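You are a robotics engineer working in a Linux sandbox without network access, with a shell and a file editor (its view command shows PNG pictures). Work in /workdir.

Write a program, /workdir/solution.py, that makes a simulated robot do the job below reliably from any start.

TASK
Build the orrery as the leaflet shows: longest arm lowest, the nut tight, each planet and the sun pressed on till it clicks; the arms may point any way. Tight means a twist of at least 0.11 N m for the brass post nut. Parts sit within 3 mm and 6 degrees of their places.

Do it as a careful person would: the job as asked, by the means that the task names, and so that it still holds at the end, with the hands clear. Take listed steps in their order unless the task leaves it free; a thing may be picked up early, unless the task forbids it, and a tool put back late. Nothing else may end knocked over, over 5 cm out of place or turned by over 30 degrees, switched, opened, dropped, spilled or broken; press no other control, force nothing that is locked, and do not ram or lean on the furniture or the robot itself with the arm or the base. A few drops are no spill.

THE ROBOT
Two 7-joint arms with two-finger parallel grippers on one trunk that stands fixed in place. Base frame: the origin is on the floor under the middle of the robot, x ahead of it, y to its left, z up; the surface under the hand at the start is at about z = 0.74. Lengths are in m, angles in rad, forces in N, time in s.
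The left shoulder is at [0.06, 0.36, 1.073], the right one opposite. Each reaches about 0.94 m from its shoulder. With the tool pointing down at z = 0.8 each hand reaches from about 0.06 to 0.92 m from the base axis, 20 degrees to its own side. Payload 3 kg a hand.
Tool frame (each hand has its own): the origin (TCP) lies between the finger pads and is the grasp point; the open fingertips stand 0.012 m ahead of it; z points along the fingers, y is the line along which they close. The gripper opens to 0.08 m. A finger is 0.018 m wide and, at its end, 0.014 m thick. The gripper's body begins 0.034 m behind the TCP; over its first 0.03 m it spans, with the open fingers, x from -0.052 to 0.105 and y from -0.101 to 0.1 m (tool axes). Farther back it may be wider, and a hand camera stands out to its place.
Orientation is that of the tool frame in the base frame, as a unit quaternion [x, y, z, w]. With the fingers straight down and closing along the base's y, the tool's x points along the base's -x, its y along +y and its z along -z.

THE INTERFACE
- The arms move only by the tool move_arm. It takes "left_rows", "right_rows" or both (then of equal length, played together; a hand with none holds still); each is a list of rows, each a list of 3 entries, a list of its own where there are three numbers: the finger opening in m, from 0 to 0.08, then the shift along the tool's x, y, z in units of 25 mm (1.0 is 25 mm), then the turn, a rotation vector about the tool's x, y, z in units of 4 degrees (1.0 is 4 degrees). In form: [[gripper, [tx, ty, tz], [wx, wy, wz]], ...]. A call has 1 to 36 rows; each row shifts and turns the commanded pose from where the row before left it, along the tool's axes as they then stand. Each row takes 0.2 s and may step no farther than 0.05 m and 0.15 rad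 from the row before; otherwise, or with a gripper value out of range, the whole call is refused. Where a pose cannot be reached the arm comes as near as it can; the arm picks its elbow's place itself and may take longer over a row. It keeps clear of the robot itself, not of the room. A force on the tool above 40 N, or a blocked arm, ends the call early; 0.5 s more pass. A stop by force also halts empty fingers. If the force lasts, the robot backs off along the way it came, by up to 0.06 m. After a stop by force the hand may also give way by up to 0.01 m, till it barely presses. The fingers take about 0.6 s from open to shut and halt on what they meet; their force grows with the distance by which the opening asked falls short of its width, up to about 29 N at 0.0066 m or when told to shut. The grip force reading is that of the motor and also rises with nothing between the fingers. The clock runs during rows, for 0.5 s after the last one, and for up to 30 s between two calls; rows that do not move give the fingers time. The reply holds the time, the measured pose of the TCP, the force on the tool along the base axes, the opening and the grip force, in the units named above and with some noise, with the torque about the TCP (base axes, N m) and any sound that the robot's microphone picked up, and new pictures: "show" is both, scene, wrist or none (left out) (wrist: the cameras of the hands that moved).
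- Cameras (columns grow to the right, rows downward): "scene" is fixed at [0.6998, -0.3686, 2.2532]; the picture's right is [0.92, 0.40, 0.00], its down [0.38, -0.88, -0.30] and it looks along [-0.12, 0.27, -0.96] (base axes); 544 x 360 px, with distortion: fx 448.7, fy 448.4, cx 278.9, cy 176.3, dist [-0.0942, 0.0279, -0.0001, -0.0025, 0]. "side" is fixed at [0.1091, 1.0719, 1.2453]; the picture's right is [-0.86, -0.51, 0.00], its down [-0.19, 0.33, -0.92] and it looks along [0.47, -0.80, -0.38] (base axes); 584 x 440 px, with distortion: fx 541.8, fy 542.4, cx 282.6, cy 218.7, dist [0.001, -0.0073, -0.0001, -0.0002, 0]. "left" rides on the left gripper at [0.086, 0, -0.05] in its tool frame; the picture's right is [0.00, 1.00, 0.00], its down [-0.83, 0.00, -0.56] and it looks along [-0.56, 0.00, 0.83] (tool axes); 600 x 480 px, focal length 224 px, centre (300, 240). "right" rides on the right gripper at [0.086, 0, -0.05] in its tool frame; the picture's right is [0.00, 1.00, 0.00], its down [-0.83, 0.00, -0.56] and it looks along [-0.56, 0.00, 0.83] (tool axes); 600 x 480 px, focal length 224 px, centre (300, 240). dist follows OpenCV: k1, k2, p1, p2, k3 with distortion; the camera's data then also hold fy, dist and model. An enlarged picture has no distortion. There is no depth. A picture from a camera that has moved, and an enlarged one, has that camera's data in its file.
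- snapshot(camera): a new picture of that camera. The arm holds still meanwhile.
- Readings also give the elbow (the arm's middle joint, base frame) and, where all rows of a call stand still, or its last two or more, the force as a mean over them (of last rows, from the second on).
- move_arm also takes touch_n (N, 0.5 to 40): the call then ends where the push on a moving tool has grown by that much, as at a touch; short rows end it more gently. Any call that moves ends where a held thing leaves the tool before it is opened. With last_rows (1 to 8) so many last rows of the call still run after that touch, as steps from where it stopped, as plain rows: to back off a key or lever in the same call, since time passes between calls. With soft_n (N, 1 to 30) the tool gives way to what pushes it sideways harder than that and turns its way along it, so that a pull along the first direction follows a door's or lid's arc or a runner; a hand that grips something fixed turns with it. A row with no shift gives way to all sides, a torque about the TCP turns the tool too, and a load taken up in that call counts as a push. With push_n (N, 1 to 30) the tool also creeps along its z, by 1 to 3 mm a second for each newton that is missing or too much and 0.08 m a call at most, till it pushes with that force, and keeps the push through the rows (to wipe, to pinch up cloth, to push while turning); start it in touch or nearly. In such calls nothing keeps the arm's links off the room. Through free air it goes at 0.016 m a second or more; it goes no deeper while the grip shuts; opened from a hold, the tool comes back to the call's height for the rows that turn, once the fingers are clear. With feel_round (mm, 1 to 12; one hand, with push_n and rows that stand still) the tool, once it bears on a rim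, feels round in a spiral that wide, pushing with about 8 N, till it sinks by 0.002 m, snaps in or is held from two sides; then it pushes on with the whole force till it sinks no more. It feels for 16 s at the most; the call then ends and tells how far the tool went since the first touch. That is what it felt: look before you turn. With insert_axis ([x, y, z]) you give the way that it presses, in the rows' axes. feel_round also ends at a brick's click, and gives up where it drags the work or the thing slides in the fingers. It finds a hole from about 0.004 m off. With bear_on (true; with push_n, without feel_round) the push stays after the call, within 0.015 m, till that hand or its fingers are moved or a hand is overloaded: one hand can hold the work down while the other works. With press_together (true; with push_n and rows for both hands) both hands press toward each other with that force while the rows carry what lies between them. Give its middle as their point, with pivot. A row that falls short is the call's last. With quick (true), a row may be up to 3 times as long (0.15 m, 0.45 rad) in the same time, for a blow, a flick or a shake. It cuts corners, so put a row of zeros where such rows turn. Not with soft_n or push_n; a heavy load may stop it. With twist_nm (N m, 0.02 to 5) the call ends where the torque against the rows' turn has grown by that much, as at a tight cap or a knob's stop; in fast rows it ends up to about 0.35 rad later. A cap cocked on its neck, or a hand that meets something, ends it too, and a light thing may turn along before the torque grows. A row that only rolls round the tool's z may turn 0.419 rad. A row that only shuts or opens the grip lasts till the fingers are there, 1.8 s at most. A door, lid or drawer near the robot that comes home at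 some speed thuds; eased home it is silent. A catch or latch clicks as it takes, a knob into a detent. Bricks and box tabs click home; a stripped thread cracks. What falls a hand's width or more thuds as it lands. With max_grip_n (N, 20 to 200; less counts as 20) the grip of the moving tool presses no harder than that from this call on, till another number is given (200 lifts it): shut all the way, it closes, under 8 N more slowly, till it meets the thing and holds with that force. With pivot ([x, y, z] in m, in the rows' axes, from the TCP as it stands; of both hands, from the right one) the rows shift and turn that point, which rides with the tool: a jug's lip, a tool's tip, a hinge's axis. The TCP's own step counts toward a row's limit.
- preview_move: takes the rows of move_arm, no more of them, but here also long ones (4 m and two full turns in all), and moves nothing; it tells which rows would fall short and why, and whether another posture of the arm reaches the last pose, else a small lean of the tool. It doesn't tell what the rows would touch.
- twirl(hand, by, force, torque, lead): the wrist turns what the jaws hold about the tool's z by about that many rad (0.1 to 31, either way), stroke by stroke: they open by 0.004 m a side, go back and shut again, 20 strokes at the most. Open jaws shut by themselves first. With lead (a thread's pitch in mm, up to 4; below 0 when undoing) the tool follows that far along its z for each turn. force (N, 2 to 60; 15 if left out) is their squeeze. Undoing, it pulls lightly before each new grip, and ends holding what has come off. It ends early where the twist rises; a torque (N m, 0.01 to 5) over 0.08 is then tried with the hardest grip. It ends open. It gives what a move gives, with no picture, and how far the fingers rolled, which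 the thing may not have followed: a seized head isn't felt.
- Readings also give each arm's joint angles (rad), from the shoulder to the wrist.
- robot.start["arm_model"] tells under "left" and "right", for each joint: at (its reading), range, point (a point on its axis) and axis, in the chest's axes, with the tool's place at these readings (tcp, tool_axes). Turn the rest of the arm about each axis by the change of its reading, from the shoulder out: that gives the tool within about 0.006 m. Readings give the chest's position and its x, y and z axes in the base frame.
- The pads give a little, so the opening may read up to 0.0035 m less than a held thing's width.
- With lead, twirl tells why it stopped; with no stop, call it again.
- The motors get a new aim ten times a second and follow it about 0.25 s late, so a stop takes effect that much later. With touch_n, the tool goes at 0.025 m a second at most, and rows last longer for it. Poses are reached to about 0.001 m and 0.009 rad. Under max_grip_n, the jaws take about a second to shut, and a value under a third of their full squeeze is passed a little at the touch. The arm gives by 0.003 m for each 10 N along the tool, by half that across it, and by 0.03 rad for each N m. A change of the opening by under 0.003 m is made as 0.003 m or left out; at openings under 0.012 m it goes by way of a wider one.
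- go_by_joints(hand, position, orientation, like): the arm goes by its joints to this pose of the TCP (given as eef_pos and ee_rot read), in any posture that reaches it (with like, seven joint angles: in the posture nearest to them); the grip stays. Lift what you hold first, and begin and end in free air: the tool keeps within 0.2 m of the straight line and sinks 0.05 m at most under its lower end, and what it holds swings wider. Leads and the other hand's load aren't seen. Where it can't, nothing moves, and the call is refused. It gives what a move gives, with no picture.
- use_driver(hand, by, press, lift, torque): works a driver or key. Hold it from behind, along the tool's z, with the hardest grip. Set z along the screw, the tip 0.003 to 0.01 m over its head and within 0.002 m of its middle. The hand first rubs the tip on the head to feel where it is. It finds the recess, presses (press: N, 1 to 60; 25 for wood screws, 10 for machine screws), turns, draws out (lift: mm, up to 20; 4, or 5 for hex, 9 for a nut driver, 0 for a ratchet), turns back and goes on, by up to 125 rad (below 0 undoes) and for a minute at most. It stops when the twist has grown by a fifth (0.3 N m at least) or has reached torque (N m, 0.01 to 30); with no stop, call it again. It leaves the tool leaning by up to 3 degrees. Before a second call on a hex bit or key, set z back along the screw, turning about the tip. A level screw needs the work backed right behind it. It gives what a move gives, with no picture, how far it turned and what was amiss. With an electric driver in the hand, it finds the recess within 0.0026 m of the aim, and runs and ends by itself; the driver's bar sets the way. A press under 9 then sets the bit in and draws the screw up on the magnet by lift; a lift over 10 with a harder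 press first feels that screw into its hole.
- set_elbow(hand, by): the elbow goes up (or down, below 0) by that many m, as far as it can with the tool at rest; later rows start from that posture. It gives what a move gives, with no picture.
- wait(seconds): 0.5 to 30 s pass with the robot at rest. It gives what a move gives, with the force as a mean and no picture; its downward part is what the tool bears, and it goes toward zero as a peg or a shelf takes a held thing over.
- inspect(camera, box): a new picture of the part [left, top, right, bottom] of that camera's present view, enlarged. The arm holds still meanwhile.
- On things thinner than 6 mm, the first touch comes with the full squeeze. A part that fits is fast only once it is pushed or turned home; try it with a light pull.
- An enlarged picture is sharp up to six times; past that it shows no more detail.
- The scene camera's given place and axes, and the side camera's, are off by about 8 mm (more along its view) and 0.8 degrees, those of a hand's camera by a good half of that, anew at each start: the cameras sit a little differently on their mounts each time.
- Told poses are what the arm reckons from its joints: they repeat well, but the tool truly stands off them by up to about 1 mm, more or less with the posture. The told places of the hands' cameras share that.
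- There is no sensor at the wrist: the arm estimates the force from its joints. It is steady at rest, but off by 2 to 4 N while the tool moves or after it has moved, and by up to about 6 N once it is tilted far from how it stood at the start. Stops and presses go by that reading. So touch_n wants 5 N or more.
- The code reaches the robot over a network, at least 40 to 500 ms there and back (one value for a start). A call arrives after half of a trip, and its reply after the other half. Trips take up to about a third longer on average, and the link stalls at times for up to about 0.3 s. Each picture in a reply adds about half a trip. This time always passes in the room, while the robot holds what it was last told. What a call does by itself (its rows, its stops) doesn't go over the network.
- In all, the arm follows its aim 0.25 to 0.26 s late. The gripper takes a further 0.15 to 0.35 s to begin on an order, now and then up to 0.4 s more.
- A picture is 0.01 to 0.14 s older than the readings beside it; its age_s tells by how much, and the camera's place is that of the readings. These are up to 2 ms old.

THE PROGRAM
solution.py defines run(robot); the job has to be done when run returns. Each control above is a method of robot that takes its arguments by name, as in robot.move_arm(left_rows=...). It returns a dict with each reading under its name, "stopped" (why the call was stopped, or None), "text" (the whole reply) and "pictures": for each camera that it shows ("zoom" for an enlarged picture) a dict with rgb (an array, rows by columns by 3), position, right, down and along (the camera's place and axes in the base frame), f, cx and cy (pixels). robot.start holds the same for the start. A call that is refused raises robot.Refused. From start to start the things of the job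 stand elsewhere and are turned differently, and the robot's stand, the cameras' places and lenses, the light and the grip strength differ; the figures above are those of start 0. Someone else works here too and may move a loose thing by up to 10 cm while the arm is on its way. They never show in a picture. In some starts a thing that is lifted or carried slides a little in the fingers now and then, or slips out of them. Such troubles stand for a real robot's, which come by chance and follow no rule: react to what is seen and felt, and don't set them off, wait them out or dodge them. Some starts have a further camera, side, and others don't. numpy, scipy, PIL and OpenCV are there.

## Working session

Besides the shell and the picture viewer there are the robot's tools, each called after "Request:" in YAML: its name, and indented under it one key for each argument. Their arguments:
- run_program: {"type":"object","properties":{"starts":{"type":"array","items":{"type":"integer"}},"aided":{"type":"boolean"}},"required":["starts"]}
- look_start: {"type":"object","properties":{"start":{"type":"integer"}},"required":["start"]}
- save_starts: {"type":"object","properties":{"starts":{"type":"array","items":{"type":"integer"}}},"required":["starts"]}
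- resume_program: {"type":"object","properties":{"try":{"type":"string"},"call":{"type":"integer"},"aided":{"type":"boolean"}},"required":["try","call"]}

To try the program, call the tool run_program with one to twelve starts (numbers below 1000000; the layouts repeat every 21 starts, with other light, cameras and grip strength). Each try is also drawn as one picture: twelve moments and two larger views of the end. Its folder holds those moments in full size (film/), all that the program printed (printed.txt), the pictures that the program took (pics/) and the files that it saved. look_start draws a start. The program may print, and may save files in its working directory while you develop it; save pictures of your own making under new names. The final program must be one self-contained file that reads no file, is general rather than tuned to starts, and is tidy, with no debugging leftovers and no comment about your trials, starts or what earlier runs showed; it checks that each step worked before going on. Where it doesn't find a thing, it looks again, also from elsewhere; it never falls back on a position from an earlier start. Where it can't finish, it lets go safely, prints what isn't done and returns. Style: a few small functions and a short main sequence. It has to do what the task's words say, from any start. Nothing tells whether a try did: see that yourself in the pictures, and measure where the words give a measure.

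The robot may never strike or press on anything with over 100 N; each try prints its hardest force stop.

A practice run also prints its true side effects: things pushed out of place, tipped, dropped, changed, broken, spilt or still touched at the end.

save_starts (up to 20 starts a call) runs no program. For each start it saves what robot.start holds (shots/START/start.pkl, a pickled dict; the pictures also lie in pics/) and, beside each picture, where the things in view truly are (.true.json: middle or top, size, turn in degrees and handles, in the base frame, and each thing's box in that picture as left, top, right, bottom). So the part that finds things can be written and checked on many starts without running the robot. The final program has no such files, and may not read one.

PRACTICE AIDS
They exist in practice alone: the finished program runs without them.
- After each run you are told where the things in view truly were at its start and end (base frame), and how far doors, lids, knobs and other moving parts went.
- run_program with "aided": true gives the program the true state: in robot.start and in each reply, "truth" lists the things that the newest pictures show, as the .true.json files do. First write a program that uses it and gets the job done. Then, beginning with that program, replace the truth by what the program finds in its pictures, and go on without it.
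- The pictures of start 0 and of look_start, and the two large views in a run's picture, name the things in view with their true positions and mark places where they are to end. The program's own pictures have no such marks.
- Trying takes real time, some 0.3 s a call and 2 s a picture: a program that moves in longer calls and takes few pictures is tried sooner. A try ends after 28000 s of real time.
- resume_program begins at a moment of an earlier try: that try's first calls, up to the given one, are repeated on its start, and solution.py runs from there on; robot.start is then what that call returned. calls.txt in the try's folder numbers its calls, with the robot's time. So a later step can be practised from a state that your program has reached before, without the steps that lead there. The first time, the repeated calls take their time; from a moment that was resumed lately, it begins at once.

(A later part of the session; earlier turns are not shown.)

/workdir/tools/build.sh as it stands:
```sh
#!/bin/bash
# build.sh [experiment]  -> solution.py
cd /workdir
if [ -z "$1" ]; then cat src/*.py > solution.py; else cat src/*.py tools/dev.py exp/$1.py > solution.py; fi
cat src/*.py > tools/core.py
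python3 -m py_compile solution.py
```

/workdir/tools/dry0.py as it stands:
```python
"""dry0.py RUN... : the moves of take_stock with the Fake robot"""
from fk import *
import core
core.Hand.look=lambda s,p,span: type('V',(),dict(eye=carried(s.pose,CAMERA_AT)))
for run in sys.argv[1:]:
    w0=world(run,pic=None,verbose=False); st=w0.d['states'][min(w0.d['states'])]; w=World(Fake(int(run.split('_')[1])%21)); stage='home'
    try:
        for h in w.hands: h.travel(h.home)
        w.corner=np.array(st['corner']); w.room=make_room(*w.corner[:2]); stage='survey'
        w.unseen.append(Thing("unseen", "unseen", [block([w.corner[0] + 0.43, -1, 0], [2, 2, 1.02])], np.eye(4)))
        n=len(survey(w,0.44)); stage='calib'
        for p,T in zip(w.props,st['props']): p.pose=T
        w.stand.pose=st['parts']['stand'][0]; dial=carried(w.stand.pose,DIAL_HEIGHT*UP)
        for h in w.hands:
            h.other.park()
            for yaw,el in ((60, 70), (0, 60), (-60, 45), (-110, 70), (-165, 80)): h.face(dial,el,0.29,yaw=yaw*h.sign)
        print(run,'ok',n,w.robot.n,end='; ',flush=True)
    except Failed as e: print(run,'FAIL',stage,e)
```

View /workdir/view/sheet.png

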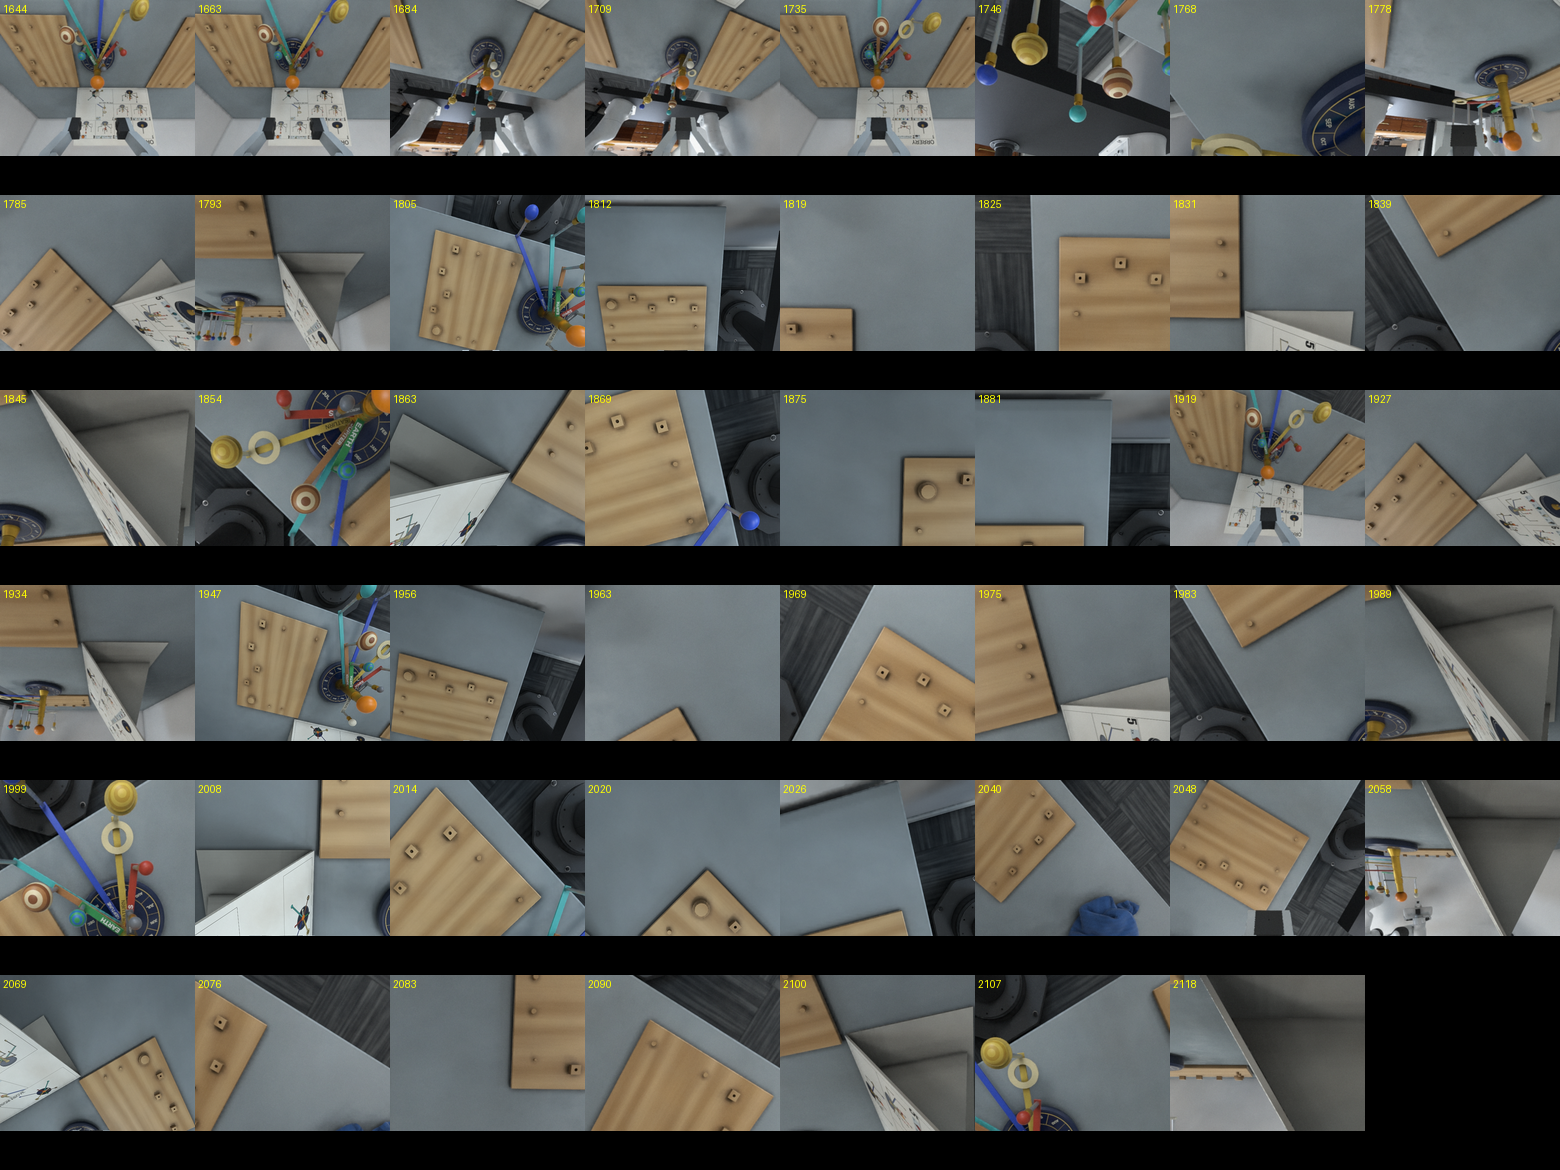

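```bash
cd /workdir; tools/build.sh; awk '/^#8[7-9] |^#9[0-9] /' runs/069_start179/printed.txt | cut -c1-170; sed -n 110,215p src/45_finding.py
```

```text
#87 t=3132 R move {'touch_n': 9} [0.4619, -0.0426, 0.7553] y60 p22 F [0, 0, 2] w 0.0612  
#88 t=3135 R move  [0.4613, -0.0429, 0.7556] y60 p22 F [-1, 0, 2] w 0.0423  
#89 t=3138 R move {'touch_n': 12} [0.461, -0.0429, 0.8154] y60 p22 F [1, 1, 1] w 0.0423  
#90 t=3140 R go_b  [0.4929, -0.0575, 0.9042] y61 p25 F [0, 0, 0] w 0.0423  
#91 t=3141 R go_b  [0.4959, -0.1035, 0.9759] y60 p22 F [0, 2, 2] w 0.0423  
#92 t=3143 R go_b  [0.42, 0.0977, 0.9559] y104 p19 F [-1, 1, 2] w 0.0  ['stopped (right hand): the held thing left the tool; the commanded pose is now the measured one']
#93 t=3145 R go_b  [0.4574, -0.1627, 1.0799] y56 p10 F [0, 0, 1] w 0.0  
#94 t=3146 R go_b  [0.3401, -0.38, 1.1201] y-0 p0 F [-1, -1, 2] w 0.0  
#95 t=3150 L go_b  [0.4721, 0.0281, 1.0648] y-0 p10 F [0, -1, 3] w 0.0  
#96 pic13 left  
#97 t=3155 L go_b  [0.4749, 0.035, 1.0516] y-45 p-2 F [-1, 0, 2] w 0.0 cpu3 
#98 t=3157 L go_b  [0.4742, 0.0414, 1.0421] y-89 p-12 F [0, -2, 0] w 0.0  
#99 t=3159 L go_b  [0.4709, 0.0497, 1.0346] y-134 p-4 F [1, 0, 0] w 0.0  
    return match


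def refine(patches, views, others=(), slack=0.002, play=None):
    """The poses at which the patches' edges, looked for within the slack, fit the pictures; and the share that matches.

    Each later camera may shift a little to agree with the first; given more play for that, it stays shifted."""
    curves = [(k, view, *edge) for k, patch in enumerate(patches) for view in views for edge in patch.outline(view, others)]
    if not curves:
        return [patch.thing.pose for patch in patches], 0.0
    _, *later = dict.fromkeys(view for _, view, _, _ in curves)

    def poses(x):
        return [nudged(patch.thing.pose, x[6 * k:6 * k + 6], patch.about) for k, patch in enumerate(patches)]

    def shifts(x):
        return dict(zip(later, x[6 * len(patches):].reshape(-1, 3)))

    def model(x):
        T, shift = poses(x), shifts(x)
        return [(view, carried(T[k], curve) - shift.get(view, 0), weight) for k, view, curve, weight in curves]

    units = [np.repeat([0.001, 0 if patch.thing.kind == "sun" else np.radians(1)], 3) for patch in patches]
    spread = np.append(np.multiply(units, [patch.spread for patch in patches]), [play or 0.0004] * 3 * len(later))
    reaches = np.round(np.geomspace(np.clip(slack * max(view.scale for view in views), 4, 24), 2, 4))
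    x, match = fit_edges(model, 0 * spread, spread, reaches)
    for view, shift in shifts(x).items():
        view.eye = view.eye + shift * bool(play)
    return poses(x), match


def rests(thing):
    """The ways in which the thing can lie, each with the height of its origin."""
    if thing.kind == "arm":
        leans = spin([0, 88, -88], [1, 0, 0])
    elif thing.kind == "planet":
        r = thing.solids[0].half[0]
        leans = spin([0, 51, 122] if thing.name == "saturn" else [4 + np.degrees(np.arccos(r / (r + PEG_LENGTH)))], [0, 1, 0])
    else:
        leans = spin([0, 90] if thing.kind == "nut" else [0], [0, 1, 0])
    return [(R, (thing.beads[:, 3] - thing.beads[:, :3] @ R[2]).max()) for R in leans]


def peaks(points, values, count, apart):
    """Where the values are highest, no two nearer than apart."""
    values, found = values.copy(), []
    while len(found) < count and values.max() > -1:
        found.append(values.argmax())
        values[norm((points - points[found[-1]]).reshape(len(points), -1), axis=1) < apart] = -1
    return found


def polish(patch, views, evidence, others, slack=0.002):
    """The patch's pose fitted to the edges, and its mark, up to about 1."""
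    for reach in (slack, slack / 2):
        (patch.thing.pose,), match = refine([patch], views, others, reach)
    return patch.thing.pose, 0.5 * match + 0.7 * evidence.score(patch.thing.pose[None])[0]


def best_fit(thing, views, evidence, seeds, about, others):
    """The winner and its mark, of seed poses worked up by colours, an arm's also by hub and bar alone, then by edges."""
    ends = np.array([thing.solids[0].centre, thing.solids[-1].centre])
    seeds = [group[peaks(carried(group, ends) * [[1], [0.3]], evidence.score(group, count), 12 // len(seeds), 0.012)]
             for group in seeds for count in ((None, 2) if thing.kind == "arm" else (None,))]
    twist = 0 if thing.kind == "sun" else 9
    poses = [*evidence.climb(np.concatenate(seeds), about, 0.003, twist)[:5], *[T for group in seeds for T in group[:2]]]
    fits = [polish(Patch(thing.at(T), about), views, evidence, others) for T in poses]
    return max(((T, mark * thing.allows(carried(T, ends[0]))) for T, mark in fits), key=lambda fit: fit[1])


def search(world, thing, views, low, high):
    """The likeliest pose of a thing that lies between two corners, and its mark; an arm may lean across a tray's edge."""
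    known = world.covers(thing) + [replace(world.props[2], solids=world.props[2].solids[1:])]
    yaws, leans = grid(np.arange(0, 360, 2), [0, -11, 6]) if thing.kind == "arm" else grid(np.arange(0, 360, 15), [0])
    evidence, anchor = Evidence(thing, views, known), thing.solids[0].centre
    ground, seeds = np.column_stack(grid(*[np.arange(a, b, 0.004) for a, b in zip(low[:2], high[:2])], [0])), []
    ground[:, 2] = world.floor(ground)
    for R, height in rests(thing):
        spots = ground + (height + R[2] @ anchor) * UP
        values = np.where(thing.allows(spots), evidence.score(pose(spots - R @ anchor, R), 1), -1)
        turns = spin(yaws) @ spin(leans, [0, 1, 0]) @ R
        seeds.append(pose(spots[peaks(spots, values, 40, 0.014)][:, None] - turns @ anchor, turns).reshape(-1, 4, 4))
    seeds += [] if thing.pose is None else [thing.pose[None]]
    return best_fit(thing, views, evidence, seeds, anchor, known)


def edge_maps(view, mask):
    """How much of an edge each pixel shows across each of eight directions, the maps one below the other."""
    tone, pixels = cv2.GaussianBlur(view.tone, (0, 0), 0.00025 * view.scale), np.indices(mask.shape)[::-1].transpose(1, 2, 0)
    steps = 0.0005 * view.scale * toward(90 + 22.5 * np.arange(8))[:, :2]
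    rises = [norm(sample(tone, pixels + step) - sample(tone, pixels - step), axis=-1) for step in steps]
    return np.vstack([(np.tanh(rise / 2) - 0.4) * mask * view.inside(pixels, 6) for rise in rises]).astype(np.float32)


def peg_scores(planet, ways, shifts, view, others):
    """How well the planet's edges and its peg's brass show in the picture, for each shift and each way of its axis."""
    centre, radius, eye = place(planet.pose), planet.solids[0].half[0], unit(view.eye - place(planet.pose))
    mask = view.uncovered([*view.blinds, *[thing for thing in others if thing.kind in ("arm", "nut")]])
    brass, edges = (soften(view.likeness(BRASS), 0.0009 * view.scale) - 0.35) * mask, edge_maps(view, mask)
    curves = [curve for solid in planet.solids[1:] for curve in solid.edges(toward(0))]
    points, steps = np.concatenate(curves)[::3], np.concatenate([np.gradient(curve, axis=0) for curve in curves])[::3]
    shown = np.array([in_sight(0.15 * R[:, 2], points, [planet.at(np.eye(4))]) for R in spin(np.arange(0, 181, 5), [0, 1, 0])])
    aside = unit(np.cross(ways, eye))
    poses = pose(centre, np.stack([np.cross(aside, ways), aside, ways], -1))
    pixels = view.pixel(carried(poses, points))
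    along = view.pixel(carried(poses, points + steps)) - pixels
```

```bash
cd /workdir; grep -c "Spy\|pickle" solution.py; diff solution.py old_src/068/solution_tidy.py; ls runs | tail -3
```

```text
0
253d252
<     fumbled: bool = False
1174,1177d1172
<     def arms(self):
<         """The arms on the post, the lowest first."""
<         return [self.parts[name] for name in ORDER[:len(PLANETS)] if self.parts[name].fitted]
< 
1506,1508c1501
<     """The ways to pick the part up from among the things, as hand, pose and opening; the best first.
< 
<     After a grip that failed, the fingers keep farther from what lies beside the part."""
---
>     """The ways to pick the part up from among the things, as hand, pose and opening; the best first."""
1517,1518c1510
<         roomy = np.flatnonzero(margin > 0.0025 * (world.setbacks % 3) * part.fumbled)
<         best = roomy[np.argsort(costs[roomy])[:400]]
---
>         best = np.argsort(np.where(margin > 0, costs, np.inf))[:min(400, (margin > 0).sum())]
1739,1740c1731
<     part.fumbled = not max(width - 0.007, 0.002) < hand.width < width + 0.004
<     if part.fumbled:
---
>     if not max(width - 0.007, 0.002) < hand.width < width + 0.004:
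1792,1802c1783,1790
<     """Swivels the fan of arms off a part that lies under it or close by, farther after setbacks; tells whether it did.
< 
<     The lowest arm is pushed first, then any that has not gone along."""
<     for arm in world.arms():
<         way = carried(inv(arm.pose), place(part.pose))
<         side, apart = np.copysign(1, way[1]), abs(heading(way)) + 32 * (arm.name != ORDER[0])
<         if norm(way[:2]) < socket_top(arm)[0] + 0.047:
<             wishes = [wish for wish in (80 + 20 * min(world.setbacks // 2, 2), 80, 65, 50, -60) if apart + 12 < abs(wish)]
<             if any(swivel(world, arm, side * (apart - wish)) for wish in dict.fromkeys(wishes)):
<                 return True
<     return False
---
>     """Swivels the fan of arms off a part that lies under it or close by, farther after setbacks; tells whether it did."""
>     lowest = world.parts[ORDER[0]]
>     way = carried(inv(lowest.pose), place(part.pose))
>     side, apart = np.copysign(1, way[1]), abs(heading(way))
>     if not lowest.fitted or norm(way[:2]) > 0.27 or apart > 110:
>         return False
>     wishes = [wish for wish in (80 + 20 * min(world.setbacks // 2, 2), 80, 65, 50, -60) if apart + 12 < abs(wish)]
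>     return any(swivel(world, lowest, side * (apart - wish)) for wish in dict.fromkeys(wishes))
1807c1795
<     for arm in world.arms():
---
>     for arm in (world.parts[name] for name in ORDER[:len(PLANETS)] if world.parts[name].fitted):
1816c1804
<     for _ in range(7):
---
>     for _ in range(4):
068_start178
068_start179
069_start179
```

```bash
cd /workdir; mkdir -p old_src/070; cp src/*.py old_src/070; cp solution.py old_src/070/solution_tidy.py; awk 'length>130' solution.py | wc -l; cd tools; export OMP_NUM_THREADS=1; timeout 100 python3 dry0.py 66_139 | tail -3; timeout 400 python3 dry.py 66_144 | tail
```

```text
0
66_139 ok 12 51; 66_144 nepA 19c | uraA 24c | satA 20c | jupA 20c | marA 21c | earA 23c | venA 25c | merA 21c | nut:relay | sun 23c | mar 29c | earth:relay | ven 24c | mercury:relay | nep 28c | ura 21c | sat 29c | jup 24c | rin 22c
```

Request:
run_program:
  starts: [180,181,182,183,184,185,186,187,188,189,190,191]

```text
start 180: the program ran to its end; ended at 2569 s after 1520 calls; force stops 1, the hardest at 40 N; side effects: none; picture: runs/070_start180/film.png
truly, at the start (base frame, m): orrery stand middle [0.51, 0.138, 0.811], turned 114.0 degrees; blue neptune arm middle [0.48, 0.342, 0.808], turned 0.0 degrees; teal uranus arm middle [0.468, -0.102, 0.802], turned 0.0 degrees; yellow saturn arm middle [0.675, 0.633, 0.749], turned -2.0 degrees; brown jupiter arm middle [0.665, -0.372, 0.78], turned -34.0 degrees; red mars arm middle [0.478, 0.661, 0.778], turned 77.0 degrees; green earth arm middle [0.321, -0.339, 0.777], turned -112.0 degrees; white venus arm middle [0.682, 0.394, 0.773], turned 4.0 degrees; grey mercury arm middle [0.517, -0.37, 0.762], turned 9.0 degrees; cream planet ring middle [0.623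, -0.272, 0.76], turned -90.0 degrees; blue neptune ball middle [0.699, -0.285, 0.748], turned -59.0 degrees; teal uranus ball middle [0.47, 0.292, 0.749], turned -148.0 degrees; yellow saturn ball middle [0.707, -0.148, 0.758], turned -10.0 degrees; brown jupiter ball middle [0.402, 0.591, 0.753], turned -30.0 degrees; red mars ball middle [0.464, -0.266, 0.755], turned -21.0 degrees; green earth ball middle [0.36, 0.389, 0.756], turned -92.0 degrees
truly, at the end (base frame, m): orrery stand middle [0.509, 0.137, 0.811], turned 114.0 degrees; blue neptune arm middle [0.4, 0.137, 0.835], turned -180.0 degrees; teal uranus arm middle [0.423, 0.093, 0.841], turned -152.0 degrees; yellow saturn arm middle [0.452, 0.192, 0.846], turned 135.0 degrees; brown jupiter arm middle [0.458, 0.108, 0.851], turned -150.0 degrees; red mars arm middle [0.467, 0.155, 0.861], turned 157.0 degrees; green earth arm middle [0.477, 0.121, 0.866], turned -152.0 degrees; white venus arm middle [0.534, 0.138, 0.874], turned 2.0 degrees; grey mercury arm middle [0.494, 0.144, 0.879], turned 156.0 degrees; cream planet ring middle [0.388, 0.253, 0.906], turned -148.0 degrees; blue neptune ball middle [0.282, 0.136, 0.896], turned -12.0 degrees; teal uranus ball middle [0.329, 0.045, 0.898], turned -158.0 degrees; yellow saturn ball middle [0.389, 0.252, 0.9], turned -62.0 degrees; brown jupiter ball middle [0.399, 0.075, 0.901], turned 55.0 degrees; red mars ball middle [0.417, 0.175, 0.903], turned -51.0 degrees; green earth ball middle [0.438, 0.1, 0.904], turned 58.0 degrees
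Trying again: the saturn arm has left the fingers.
Trying again: the fingers did not get the mercury arm.
Trying again: the nut has left the fingers.
Trying again: the mercury has turned too far in the fingers.
Trying again: the saturn did not click.
The orrery is built.

start 181: the program ran to its end; ended at 3131 s after 1564 calls; force stops 0; side effects: none; picture: runs/070_start181/film.png
truly, at the start (base frame, m): orrery stand middle [0.623, 0.127, 0.811], turned -95.0 degrees; blue neptune arm middle [0.58, 0.342, 0.808], turned 0.0 degrees; teal uranus arm middle [0.565, -0.116, 0.802], turned -4.0 degrees; yellow saturn arm middle [0.77, 0.411, 0.795], turned -178.0 degrees; brown jupiter arm middle [0.676, -0.009, 0.78], turned 161.0 degrees; red mars arm middle [0.416, 0.549, 0.778], turned 92.0 degrees; green earth arm middle [0.484, -0.182, 0.781], turned -145.0 degrees; white venus arm middle [0.696, 0.489, 0.776], turned 82.0 degrees; grey mercury arm middle [0.463, 0.037, 0.762], turned 152.0 degrees; cream planet ring middle [0.708, -0.296, 0.76], turned -94.0 degrees; blue neptune ball middle [0.482, -0.346, 0.748], turned 174.0 degrees; teal uranus ball middle [0.735, 0.313, 0.755], turned -98.0 degrees; yellow saturn ball middle [0.551, -0.248, 0.765], turned 130.0 degrees; brown jupiter ball middle [0.782, 0.531, 0.753], turned -122.0 degrees; red mars ball middle [0.524, -0.349, 0.746], turned -140.0 degrees; green earth ball middle [0.51, 0.307, 0.75], turned 74.0 degrees
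truly, at the end (base frame, m): orrery stand middle [0.623, 0.127, 0.811], turned -95.0 degrees; blue neptune arm middle [0.514, 0.118, 0.834], turned -175.0 degrees; teal uranus arm middle [0.538, 0.08, 0.841], turned -151.0 degrees; yellow saturn arm middle [0.554, 0.166, 0.846], turned 150.0 degrees; brown jupiter arm middle [0.569, 0.104, 0.851], turned -156.0 degrees; red mars arm middle [0.583, 0.15, 0.861], turned 150.0 degrees; green earth arm middle [0.589, 0.114, 0.866], turned -159.0 degrees; white venus arm middle [0.648, 0.125, 0.874], turned -5.0 degrees; grey mercury arm middle [0.609, 0.136, 0.879], turned 149.0 degrees; cream planet ring middle [0.476, 0.209, 0.905], turned -104.0 degrees; blue neptune ball middle [0.396, 0.109, 0.896], turned -26.0 degrees; teal uranus ball middle [0.445, 0.03, 0.898], turned -1.0 degrees; yellow saturn ball middle [0.477, 0.209, 0.899], turned -137.0 degrees; brown jupiter ball middle [0.507, 0.076, 0.902], turned -169.0 degrees; red mars ball middle [0.536, 0.176, 0.903], turned 174.0 degrees; green earth ball middle [0.548, 0.099, 0.904], turned 47.0 degrees
Trying again: the mars has left the fingers.
Trying again: the jupiter did not click.
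Trying again: the jupiter has turned too far in the fingers.
The orrery is built.

start 182: the program ran to its end; ended at 3275 s after 1639 calls; force stops 0; side effects: none; picture: runs/070_start182/film.png
truly, at the start (base frame, m): orrery stand middle [0.697, 0.085, 0.811], turned -138.0 degrees; blue neptune arm middle [0.617, 0.334, 0.808], turned 0.0 degrees; teal uranus arm middle [0.618, -0.102, 0.802], turned 0.0 degrees; yellow saturn arm middle [0.834, 0.622, 0.787], turned 157.0 degrees; brown jupiter arm middle [0.915, -0.31, 0.78], turned 124.0 degrees; red mars arm middle [0.537, 0.654, 0.778], turned 108.0 degrees; green earth arm middle [0.498, -0.04, 0.772], turned -15.0 degrees; white venus arm middle [0.61, 0.629, 0.767], turned 111.0 degrees; grey mercury arm middle [0.781, -0.057, 0.762], turned -178.0 degrees; cream planet ring middle [0.773, -0.272, 0.76], turned -90.0 degrees; blue neptune ball middle [0.73, -0.39, 0.748], turned -12.0 degrees; teal uranus ball middle [0.724, 0.239, 0.749], turned -91.0 degrees; yellow saturn ball middle [0.799, -0.4, 0.756], turned 86.0 degrees; brown jupiter ball middle [0.744, 0.478, 0.762], turned 7.0 degrees; red mars ball middle [0.566, -0.005, 0.746], turned -46.0 degrees; green earth ball middle [0.465, 0.287, 0.747], turned -19.0 degrees
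truly, at the end (base frame, m): orrery stand middle [0.697, 0.085, 0.811], turned -138.0 degrees; blue neptune arm middle [0.588, 0.099, 0.834], turned 172.0 degrees; teal uranus arm middle [0.609, 0.043, 0.84], turned -154.0 degrees; yellow saturn arm middle [0.627, 0.123, 0.846], turned 151.0 degrees; brown jupiter arm middle [0.645, 0.056, 0.851], turned -151.0 degrees; red mars arm middle [0.656, 0.106, 0.862], turned 151.0 degrees; green earth arm middle [0.663, 0.071, 0.866], turned -156.0 degrees; white venus arm middle [0.721, 0.082, 0.874], turned -8.0 degrees; grey mercury arm middle [0.682, 0.093, 0.879], turned 151.0 degrees; cream planet ring middle [0.548, 0.164, 0.905], turned -89.0 degrees; blue neptune ball middle [0.471, 0.114, 0.896], turned 148.0 degrees; teal uranus ball middle [0.513, -0.001, 0.898], turned 70.0 degrees; yellow saturn ball middle [0.549, 0.164, 0.899], turned -87.0 degrees; brown jupiter ball middle [0.585, 0.024, 0.901], turned 179.0 degrees; red mars ball middle [0.608, 0.131, 0.903], turned -53.0 degrees; green earth ball middle [0.622, 0.053, 0.903], turned -3.0 degrees
Trying again: the nut cannot be made out in the fingers.
Trying again: the nut cannot be made out in the fingers.
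Trying again: the nut cannot be made out in the fingers.
Trying again: the nut cannot be made out in the fingers.
Trying again: the neptune has left the fingers.
The orrery is built.

start 183: the program ran to its end; ended at 3103 s after 1500 calls; force stops 0; side effects: none; picture: runs/070_start183/film.png
truly, at the start (base frame, m): orrery stand middle [0.577, 0.046, 0.811], turned -180.0 degrees; blue neptune arm middle [0.58, 0.242, 0.808], turned 0.0 degrees; teal uranus arm middle [0.568, -0.202, 0.802], turned 0.0 degrees; yellow saturn arm middle [0.655, 0.292, 0.796], turned 180.0 degrees; brown jupiter arm middle [0.675, -0.252, 0.789], turned 180.0 degrees; red mars arm middle [0.607, 0.488, 0.785], turned -79.0 degrees; green earth arm middle [0.637, -0.109, 0.772], turned 11.0 degrees; white venus arm middle [0.744, 0.358, 0.776], turned 168.0 degrees; grey mercury arm middle [0.547, -0.53, 0.762], turned 170.0 degrees; cream planet ring middle [0.723, -0.372, 0.76], turned -90.0 degrees; blue neptune ball middle [0.758, -0.453, 0.748], turned -89.0 degrees; teal uranus ball middle [0.481, 0.322, 0.758], turned -179.0 degrees; yellow saturn ball middle [0.528, -0.094, 0.758], turned -170.0 degrees; brown jupiter ball middle [0.735, 0.481, 0.753], turned 178.0 degrees; red mars ball middle [0.622, -0.44, 0.746], turned -111.0 degrees; green earth ball middle [0.708, 0.041, 0.747], turned 96.0 degrees
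truly, at the end (base frame, m): orrery stand middle [0.577, 0.046, 0.811], turned -179.0 degrees; blue neptune arm middle [0.468, 0.049, 0.835], turned 178.0 degrees; teal uranus arm middle [0.489, 0.004, 0.84], turned -154.0 degrees; yellow saturn arm middle [0.505, 0.079, 0.846], turned 155.0 degrees; brown jupiter arm middle [0.525, 0.017, 0.85], turned -150.0 degrees; red mars arm middle [0.535, 0.065, 0.861], turned 155.0 degrees; green earth arm middle [0.544, 0.03, 0.866], turned -154.0 degrees; white venus arm middle [0.602, 0.045, 0.874], turned -1.0 degrees; grey mercury arm middle [0.562, 0.053, 0.879], turned 154.0 degrees; cream planet ring middle [0.424, 0.115, 0.905], turned -84.0 degrees; blue neptune ball middle [0.35, 0.052, 0.897], turned -46.0 degrees; teal uranus ball middle [0.394, -0.042, 0.898], turned 27.0 degrees; yellow saturn ball middle [0.425, 0.115, 0.899], turned 23.0 degrees; brown jupiter ball middle [0.466, -0.016, 0.902], turned 41.0 degrees; red mars ball middle [0.486, 0.087, 0.903], turned -30.0 degrees; green earth ball middle [0.504, 0.011, 0.904], turned 174.0 degrees
Trying again: the mars has left the fingers.
Trying again: the saturn has left the fingers.
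The orrery is built.

start 184: the program ran to its end; ended at 2697 s after 1568 calls; force stops 0; side effects: none; picture: runs/070_start184/film.png
truly, at the start (base frame, m): orrery stand middle [0.666, 0.003, 0.811], turned 51.0 degrees; blue neptune arm middle [0.63, 0.242, 0.808], turned 0.0 degrees; teal uranus arm middle [0.618, -0.202, 0.802], turned 0.0 degrees; yellow saturn arm middle [0.705, 0.292, 0.796], turned -180.0 degrees; brown jupiter arm middle [0.813, -0.243, 0.789], turned -17.0 degrees; red mars arm middle [0.517, 0.332, 0.787], turned 150.0 degrees; green earth arm middle [0.531, -0.264, 0.781], turned -157.0 degrees; white venus arm middle [0.757, 0.161, 0.767], turned -149.0 degrees; grey mercury arm middle [0.734, -0.455, 0.762], turned 163.0 degrees; cream planet ring middle [0.773, -0.372, 0.76], turned -90.0 degrees; blue neptune ball middle [0.62, -0.141, 0.748], turned 134.0 degrees; teal uranus ball middle [0.655, 0.161, 0.749], turned 147.0 degrees; yellow saturn ball middle [0.534, -0.421, 0.767], turned -133.0 degrees; brown jupiter ball middle [0.498, 0.17, 0.753], turned -29.0 degrees; red mars ball middle [0.757, -0.322, 0.755], turned -52.0 degrees; green earth ball middle [0.693, 0.488, 0.747], turned 50.0 degrees
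truly, at the end (base frame, m): orrery stand middle [0.666, 0.003, 0.811], turned 51.0 degrees; blue neptune arm middle [0.556, 0.004, 0.834], turned 179.0 degrees; teal uranus arm middle [0.582, -0.048, 0.84], turned -148.0 degrees; yellow saturn arm middle [0.591, 0.03, 0.846], turned 159.0 degrees; brown jupiter arm middle [0.621, -0.036, 0.851], turned -138.0 degrees; red mars arm middle [0.622, 0.017, 0.861], turned 160.0 degrees; green earth arm middle [0.634, -0.016, 0.866], turned -148.0 degrees; white venus arm middle [0.69, 0.003, 0.874], turned 2.0 degrees; grey mercury arm middle [0.65, 0.009, 0.879], turned 158.0 degrees; cream planet ring middle [0.508, 0.06, 0.905], turned -6.0 degrees; blue neptune ball middle [0.438, 0.006, 0.896], turned -36.0 degrees; teal uranus ball middle [0.492, -0.103, 0.897], turned 48.0 degrees; yellow saturn ball middle [0.508, 0.06, 0.899], turned 164.0 degrees; brown jupiter ball middle [0.57, -0.08, 0.902], turned 176.0 degrees; red mars ball middle [0.571, 0.035, 0.903], turned -46.0 degrees; green earth ball middle [0.596, -0.039, 0.903], turned -136.0 degrees
Trying again: the nut does not slide on.
Trying again: the nut cannot be made out in the fingers.
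The orrery is built.

start 185: the program ran to its end; ended at 2820 s after 1488 calls; force stops 0; side effects: none; picture: runs/070_start185/film.png
truly, at the start (base frame, m): orrery stand middle [0.588, 0.146, 0.811], turned -25.0 degrees; blue neptune arm middle [0.58, 0.342, 0.808], turned 0.0 degrees; teal uranus arm middle [0.586, -0.152, 0.802], turned 3.0 degrees; yellow saturn arm middle [0.596, 0.281, 0.787], turned -179.0 degrees; brown jupiter arm middle [0.56, -0.017, 0.78], turned -153.0 degrees; red mars arm middle [0.685, 0.487, 0.787], turned 97.0 degrees; green earth arm middle [0.531, -0.254, 0.781], turned 3.0 degrees; white venus arm middle [0.753, 0.499, 0.776], turned -133.0 degrees; grey mercury arm middle [0.502, -0.378, 0.771], turned -165.0 degrees; cream planet ring middle [0.748, -0.315, 0.76], turned -87.0 degrees; blue neptune ball middle [0.623, -0.387, 0.748], turned -47.0 degrees; teal uranus ball middle [0.527, 0.451, 0.758], turned -151.0 degrees; yellow saturn ball middle [0.684, -0.224, 0.767], turned 80.0 degrees; brown jupiter ball middle [0.544, 0.619, 0.753], turned -71.0 degrees; red mars ball middle [0.446, 0.072, 0.746], turned 127.0 degrees; green earth ball middle [0.505, 0.404, 0.756], turned 164.0 degrees
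truly, at the end (base frame, m): orrery stand middle [0.588, 0.146, 0.811], turned -25.0 degrees; blue neptune arm middle [0.478, 0.143, 0.835], turned -178.0 degrees; teal uranus arm middle [0.501, 0.102, 0.84], turned -153.0 degrees; yellow saturn arm middle [0.517, 0.182, 0.846], turned 152.0 degrees; brown jupiter arm middle [0.535, 0.119, 0.851], turned -152.0 degrees; red mars arm middle [0.547, 0.166, 0.862], turned 153.0 degrees; green earth arm middle [0.555, 0.131, 0.866], turned -154.0 degrees; white venus arm middle [0.612, 0.143, 0.874], turned -6.0 degrees; grey mercury arm middle [0.573, 0.154, 0.879], turned 152.0 degrees; cream planet ring middle [0.438, 0.222, 0.905], turned -127.0 degrees; blue neptune ball middle [0.36, 0.139, 0.897], turned -130.0 degrees; teal uranus ball middle [0.407, 0.054, 0.898], turned 59.0 degrees; yellow saturn ball middle [0.438, 0.222, 0.899], turned 124.0 degrees; brown jupiter ball middle [0.475, 0.088, 0.901], turned 58.0 degrees; red mars ball middle [0.498, 0.19, 0.904], turned -54.0 degrees; green earth ball middle [0.514, 0.112, 0.904], turned 57.0 degrees
Trying again: the stand is not where it was.
Trying again: the jupiter has turned too far in the fingers.
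The orrery is built.

start 186: the program ran to its end; ended at 2498 s after 1472 calls; force stops 0; side effects: none; picture: runs/070_start186/film.png
truly, at the start (base frame, m): orrery stand middle [0.499, 0.148, 0.811], turned -89.0 degrees; blue neptune arm middle [0.48, 0.342, 0.808], turned 0.0 degrees; teal uranus arm middle [0.461, -0.111, 0.802], turned -2.0 degrees; yellow saturn arm middle [0.662, 0.417, 0.796], turned 15.0 degrees; brown jupiter arm middle [0.566, -0.165, 0.789], turned 178.0 degrees; red mars arm middle [0.348, 0.587, 0.778], turned 54.0 degrees; green earth arm middle [0.373, 0.049, 0.772], turned -84.0 degrees; white venus arm middle [0.621, 0.164, 0.767], turned -104.0 degrees; grey mercury arm middle [0.536, -0.415, 0.762], turned 142.0 degrees; cream planet ring middle [0.61, -0.286, 0.76], turned -92.0 degrees; blue neptune ball middle [0.572, -0.027, 0.748], turned 150.0 degrees; teal uranus ball middle [0.687, 0.557, 0.749], turned 34.0 degrees; yellow saturn ball middle [0.666, -0.232, 0.758], turned 85.0 degrees; brown jupiter ball middle [0.326, 0.309, 0.753], turned -83.0 degrees; red mars ball middle [0.396, -0.232, 0.755], turned -126.0 degrees; green earth ball middle [0.392, 0.526, 0.756], turned 21.0 degrees
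truly, at the end (base frame, m): orrery stand middle [0.499, 0.148, 0.811], turned -89.0 degrees; blue neptune arm middle [0.392, 0.124, 0.834], turned -168.0 degrees; teal uranus arm middle [0.418, 0.093, 0.84], turned -145.0 degrees; yellow saturn arm middle [0.426, 0.18, 0.846], turned 156.0 degrees; brown jupiter arm middle [0.449, 0.117, 0.851], turned -148.0 degrees; red mars arm middle [0.457, 0.166, 0.862], turned 156.0 degrees; green earth arm middle [0.467, 0.132, 0.866], turned -152.0 degrees; white venus arm middle [0.523, 0.148, 0.874], turned -1.0 degrees; grey mercury arm middle [0.483, 0.155, 0.879], turned 155.0 degrees; cream planet ring middle [0.344, 0.214, 0.906], turned -131.0 degrees; blue neptune ball middle [0.276, 0.099, 0.896], turned -59.0 degrees; teal uranus ball middle [0.331, 0.034, 0.897], turned 62.0 degrees; yellow saturn ball middle [0.345, 0.214, 0.9], turned -165.0 degrees; brown jupiter ball middle [0.391, 0.081, 0.901], turned -146.0 degrees; red mars ball middle [0.407, 0.187, 0.904], turned -58.0 degrees; green earth ball middle [0.427, 0.112, 0.904], turned 51.0 degrees
The orrery is built.

start 187: the program ran to its end; ended at 3066 s after 1514 calls; force stops 0; side effects: none; picture: runs/070_start187/film.png
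truly, at the start (base frame, m): orrery stand middle [0.592, 0.067, 0.811], turned 33.0 degrees; blue neptune arm middle [0.58, 0.292, 0.808], turned 0.0 degrees; teal uranus arm middle [0.568, -0.152, 0.802], turned 0.0 degrees; yellow saturn arm middle [0.881, 0.413, 0.787], turned -76.0 degrees; brown jupiter arm middle [0.58, -0.091, 0.78], turned -164.0 degrees; red mars arm middle [0.528, 0.343, 0.787], turned 166.0 degrees; green earth arm middle [0.472, -0.223, 0.781], turned -140.0 degrees; white venus arm middle [0.451, 0.233, 0.767], turned -146.0 degrees; grey mercury arm middle [0.439, -0.041, 0.762], turned 102.0 degrees; cream planet ring middle [0.723, -0.322, 0.76], turned -90.0 degrees; blue neptune ball middle [0.579, -0.304, 0.757], turned 71.0 degrees; teal uranus ball middle [0.644, 0.508, 0.758], turned 31.0 degrees; yellow saturn ball middle [0.487, -0.396, 0.758], turned 141.0 degrees; brown jupiter ball middle [0.592, 0.544, 0.753], turned 35.0 degrees; red mars ball middle [0.797, -0.356, 0.746], turned -35.0 degrees; green earth ball middle [0.683, 0.398, 0.756], turned 102.0 degrees
truly, at the end (base frame, m): orrery stand middle [0.592, 0.067, 0.811], turned 33.0 degrees; blue neptune arm middle [0.482, 0.056, 0.834], turned -175.0 degrees; teal uranus arm middle [0.512, 0.011, 0.84], turned -144.0 degrees; yellow saturn arm middle [0.514, 0.087, 0.846], turned 165.0 degrees; brown jupiter arm middle [0.545, 0.03, 0.851], turned -141.0 degrees; red mars arm middle [0.547, 0.078, 0.862], turned 165.0 degrees; green earth arm middle [0.562, 0.045, 0.866], turned -143.0 degrees; white venus arm middle [0.616, 0.069, 0.874], turned 4.0 degrees; grey mercury arm middle [0.575, 0.071, 0.879], turned 165.0 degrees; cream planet ring middle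 [0.428, 0.108, 0.905], turned -93.0 degrees; blue neptune ball middle [0.365, 0.044, 0.897], turned 180.0 degrees; teal uranus ball middle [0.426, -0.051, 0.898], turned -3.0 degrees; yellow saturn ball middle [0.429, 0.108, 0.899], turned 111.0 degrees; brown jupiter ball middle [0.493, -0.013, 0.901], turned 19.0 degrees; red mars ball middle [0.494, 0.09, 0.903], turned -44.0 degrees; green earth ball middle [0.526, 0.019, 0.903], turned 66.0 degrees
Trying again: the fingers did not get the nut.
Trying again: the neptune has left the fingers.
The orrery is built.

start 188: the program ran to its end; ended at 3148 s after 1481 calls; force stops 0; side effects: none; picture: runs/070_start188/film.png
truly, at the start (base frame, m): orrery stand middle [0.639, 0.095, 0.811], turned 165.0 degrees; blue neptune arm middle [0.571, 0.339, 0.808], turned -1.0 degrees; teal uranus arm middle [0.567, -0.128, 0.802], turned -2.0 degrees; yellow saturn arm middle [0.647, 0.388, 0.796], turned 179.0 degrees; brown jupiter arm middle [0.807, -0.275, 0.78], turned -93.0 degrees; red mars arm middle [0.651, 0.576, 0.785], turned -33.0 degrees; green earth arm middle [0.526, -0.238, 0.781], turned 68.0 degrees; white venus arm middle [0.703, 0.471, 0.776], turned 67.0 degrees; grey mercury arm middle [0.688, -0.196, 0.771], turned -89.0 degrees; cream planet ring middle [0.714, -0.304, 0.76], turned -92.0 degrees; blue neptune ball middle [0.485, 0.042, 0.748], turned 112.0 degrees; teal uranus ball middle [0.629, 0.254, 0.749], turned 19.0 degrees; yellow saturn ball middle [0.538, -0.357, 0.758], turned 148.0 degrees; brown jupiter ball middle [0.777, 0.511, 0.755], turned 177.0 degrees; red mars ball middle [0.491, -0.378, 0.746], turned -54.0 degrees; green earth ball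 middle [0.463, 0.623, 0.747], turned -100.0 degrees
truly, at the end (base frame, m): orrery stand middle [0.639, 0.095, 0.811], turned 165.0 degrees; blue neptune arm middle [0.53, 0.099, 0.834], turned 177.0 degrees; teal uranus arm middle [0.558, 0.04, 0.841], turned -146.0 degrees; yellow saturn arm middle [0.571, 0.135, 0.846], turned 148.0 degrees; brown jupiter arm middle [0.59, 0.062, 0.851], turned -146.0 degrees; red mars arm middle [0.595, 0.108, 0.861], turned 163.0 degrees; green earth arm middle [0.609, 0.075, 0.866], turned -146.0 degrees; white venus arm middle [0.664, 0.097, 0.874], turned 7.0 degrees; grey mercury arm middle [0.623, 0.1, 0.879], turned 162.0 degrees; cream planet ring middle [0.496, 0.179, 0.907], turned -94.0 degrees; blue neptune ball middle [0.412, 0.104, 0.896], turned -42.0 degrees; teal uranus ball middle [0.471, -0.018, 0.898], turned 85.0 degrees; yellow saturn ball middle [0.496, 0.179, 0.901], turned -152.0 degrees; brown jupiter ball middle [0.533, 0.025, 0.901], turned -177.0 degrees; red mars ball middle [0.543, 0.123, 0.903], turned -113.0 degrees; green earth ball middle [0.571, 0.051, 0.903], turned 99.0 degrees
The orrery is built.

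start 189: the program ran to its end; ended at 2550 s after 1395 calls; force stops 0; side effects: none; picture: runs/070_start189/film.png
truly, at the start (base frame, m): orrery stand middle [0.478, 0.077, 0.811], turned -23.0 degrees; blue neptune arm middle [0.48, 0.342, 0.808], turned 0.0 degrees; teal uranus arm middle [0.468, -0.102, 0.802], turned 0.0 degrees; yellow saturn arm middle [0.71, 0.603, 0.787], turned -2.0 degrees; brown jupiter arm middle [0.575, -0.152, 0.789], turned 180.0 degrees; red mars arm middle [0.357, 0.478, 0.787], turned -40.0 degrees; green earth arm middle [0.324, -0.009, 0.772], turned 99.0 degrees; white venus arm middle [0.522, 0.252, 0.767], turned -135.0 degrees; grey mercury arm middle [0.534, -0.315, 0.771], turned -87.0 degrees; cream planet ring middle [0.623, -0.272, 0.76], turned -90.0 degrees; blue neptune ball middle [0.706, -0.306, 0.748], turned -32.0 degrees; teal uranus ball middle [0.429, 0.276, 0.749], turned -105.0 degrees; yellow saturn ball middle [0.334, -0.271, 0.758], turned 147.0 degrees; brown jupiter ball middle [0.718, 0.487, 0.753], turned -49.0 degrees; red mars ball middle [0.536, -0.401, 0.746], turned -143.0 degrees; green earth ball middle [0.395, 0.402, 0.756], turned 90.0 degrees
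truly, at the end (base frame, m): orrery stand middle [0.478, 0.077, 0.811], turned -23.0 degrees; blue neptune arm middle [0.369, 0.084, 0.835], turned 176.0 degrees; teal uranus arm middle [0.393, 0.029, 0.84], turned -151.0 degrees; yellow saturn arm middle [0.407, 0.113, 0.846], turned 152.0 degrees; brown jupiter arm middle [0.425, 0.051, 0.851], turned -154.0 degrees; red mars arm middle [0.436, 0.096, 0.861], turned 155.0 degrees; green earth arm middle [0.445, 0.061, 0.866], turned -154.0 degrees; white venus arm middle [0.502, 0.072, 0.874], turned -11.0 degrees; grey mercury arm middle [0.463, 0.084, 0.879], turned 153.0 degrees; cream planet ring middle [0.328, 0.152, 0.906], turned -90.0 degrees; blue neptune ball middle [0.251, 0.093, 0.896], turned -42.0 degrees; teal uranus ball middle [0.3, -0.022, 0.897], turned 65.0 degrees; yellow saturn ball middle [0.329, 0.152, 0.9], turned 149.0 degrees; brown jupiter ball middle [0.364, 0.022, 0.901], turned 62.0 degrees; red mars ball middle [0.387, 0.118, 0.903], turned -57.0 degrees; green earth ball middle [0.405, 0.043, 0.903], turned 46.0 degrees
The orrery is built.

start 190: the program ran to its end; ended at 2955 s after 1579 calls; force stops 0; side effects: none; picture: runs/070_start190/film.png
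truly, at the start (base frame, m): orrery stand middle [0.602, 0.115, 0.811], turned 12.0 degrees; blue neptune arm middle [0.58, 0.342, 0.808], turned 0.0 degrees; teal uranus arm middle [0.568, -0.102, 0.802], turned 0.0 degrees; yellow saturn arm middle [0.655, 0.392, 0.796], turned 180.0 degrees; brown jupiter arm middle [0.909, -0.241, 0.78], turned -89.0 degrees; red mars arm middle [0.518, 0.442, 0.787], turned 0.0 degrees; green earth arm middle [0.608, -0.151, 0.781], turned -14.0 degrees; white venus arm middle [0.644, 0.283, 0.767], turned 163.0 degrees; grey mercury arm middle [0.45, -0.194, 0.771], turned -141.0 degrees; cream planet ring middle [0.723, -0.272, 0.76], turned -90.0 degrees; blue neptune ball middle [0.471, -0.346, 0.748], turned -21.0 degrees; teal uranus ball middle [0.574, 0.282, 0.749], turned -3.0 degrees; yellow saturn ball middle [0.537, -0.03, 0.758], turned 61.0 degrees; brown jupiter ball middle [0.525, 0.258, 0.753], turned -17.0 degrees; red mars ball middle [0.776, -0.012, 0.746], turned -163.0 degrees; green earth ball middle [0.49, 0.227, 0.747], turned 124.0 degrees
truly, at the end (base frame, m): orrery stand middle [0.602, 0.115, 0.811], turned 12.0 degrees; blue neptune arm middle [0.492, 0.118, 0.835], turned 179.0 degrees; teal uranus arm middle [0.513, 0.076, 0.841], turned -156.0 degrees; yellow saturn arm middle [0.537, 0.161, 0.846], turned 144.0 degrees; brown jupiter arm middle [0.545, 0.099, 0.851], turned -164.0 degrees; red mars arm middle [0.564, 0.142, 0.861], turned 144.0 degrees; green earth arm middle [0.567, 0.106, 0.866], turned -165.0 degrees; white venus arm middle [0.626, 0.111, 0.874], turned -11.0 degrees; grey mercury arm middle [0.588, 0.125, 0.879], turned 144.0 degrees; cream planet ring middle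 [0.464, 0.212, 0.905], turned 8.0 degrees; blue neptune ball middle [0.374, 0.12, 0.897], turned -18.0 degrees; teal uranus ball middle [0.416, 0.033, 0.898], turned -157.0 degrees; yellow saturn ball middle [0.465, 0.212, 0.899], turned -21.0 degrees; brown jupiter ball middle [0.48, 0.081, 0.901], turned 68.0 degrees; red mars ball middle [0.52, 0.172, 0.903], turned 22.0 degrees; green earth ball middle [0.524, 0.095, 0.904], turned -139.0 degrees
Trying again: the fingers did not get the nut.
The orrery is built.

start 191: the program ran to its end; ended at 2579 s after 1538 calls; force stops 0; side effects: none; picture: runs/070_start191/film.png
truly, at the start (base frame, m): orrery stand middle [0.561, 0.159, 0.811], turned 59.0 degrees; blue neptune arm middle [0.58, 0.342, 0.808], turned 0.0 degrees; teal uranus arm middle [0.559, -0.074, 0.802], turned 0.0 degrees; yellow saturn arm middle [0.815, 0.366, 0.793], turned -1.0 degrees; brown jupiter arm middle [0.73, -0.162, 0.789], turned 14.0 degrees; red mars arm middle [0.512, 0.647, 0.778], turned 128.0 degrees; green earth arm middle [0.53, -0.384, 0.772], turned -101.0 degrees; white venus arm middle [0.642, 0.598, 0.771], turned 115.0 degrees; grey mercury arm middle [0.623, -0.288, 0.771], turned 76.0 degrees; cream planet ring middle [0.713, -0.245, 0.76], turned -90.0 degrees; blue neptune ball middle [0.407, -0.216, 0.748], turned 177.0 degrees; teal uranus ball middle [0.477, 0.384, 0.758], turned -147.0 degrees; yellow saturn ball middle [0.472, 0.018, 0.758], turned -51.0 degrees; brown jupiter ball middle [0.721, 0.295, 0.753], turned 176.0 degrees; red mars ball middle [0.463, -0.274, 0.755], turned -121.0 degrees; green earth ball middle [0.804, 0.558, 0.747], turned -105.0 degrees
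truly, at the end (base frame, m): orrery stand middle [0.561, 0.159, 0.811], turned 59.0 degrees; blue neptune arm middle [0.452, 0.16, 0.835], turned 180.0 degrees; teal uranus arm middle [0.473, 0.118, 0.841], turned -154.0 degrees; yellow saturn arm middle [0.494, 0.202, 0.846], turned 146.0 degrees; brown jupiter arm middle [0.506, 0.137, 0.851], turned -157.0 degrees; red mars arm middle [0.522, 0.183, 0.862], turned 147.0 degrees; green earth arm middle [0.527, 0.147, 0.866], turned -160.0 degrees; white venus arm middle [0.585, 0.154, 0.874], turned -12.0 degrees; grey mercury arm middle [0.547, 0.168, 0.879], turned 147.0 degrees; cream planet ring middle [0.42, 0.25, 0.905], turned -173.0 degrees; blue neptune ball middle [0.334, 0.16, 0.896], turned -36.0 degrees; teal uranus ball middle [0.378, 0.073, 0.899], turned 53.0 degrees; yellow saturn ball middle [0.421, 0.25, 0.899], turned -55.0 degrees; brown jupiter ball middle [0.444, 0.112, 0.901], turned 47.0 degrees; red mars ball middle [0.476, 0.212, 0.903], turned -58.0 degrees; green earth ball middle [0.485, 0.132, 0.904], turned -97.0 degrees
Trying again: the fingers did not get the saturn.
The orrery is built.
```

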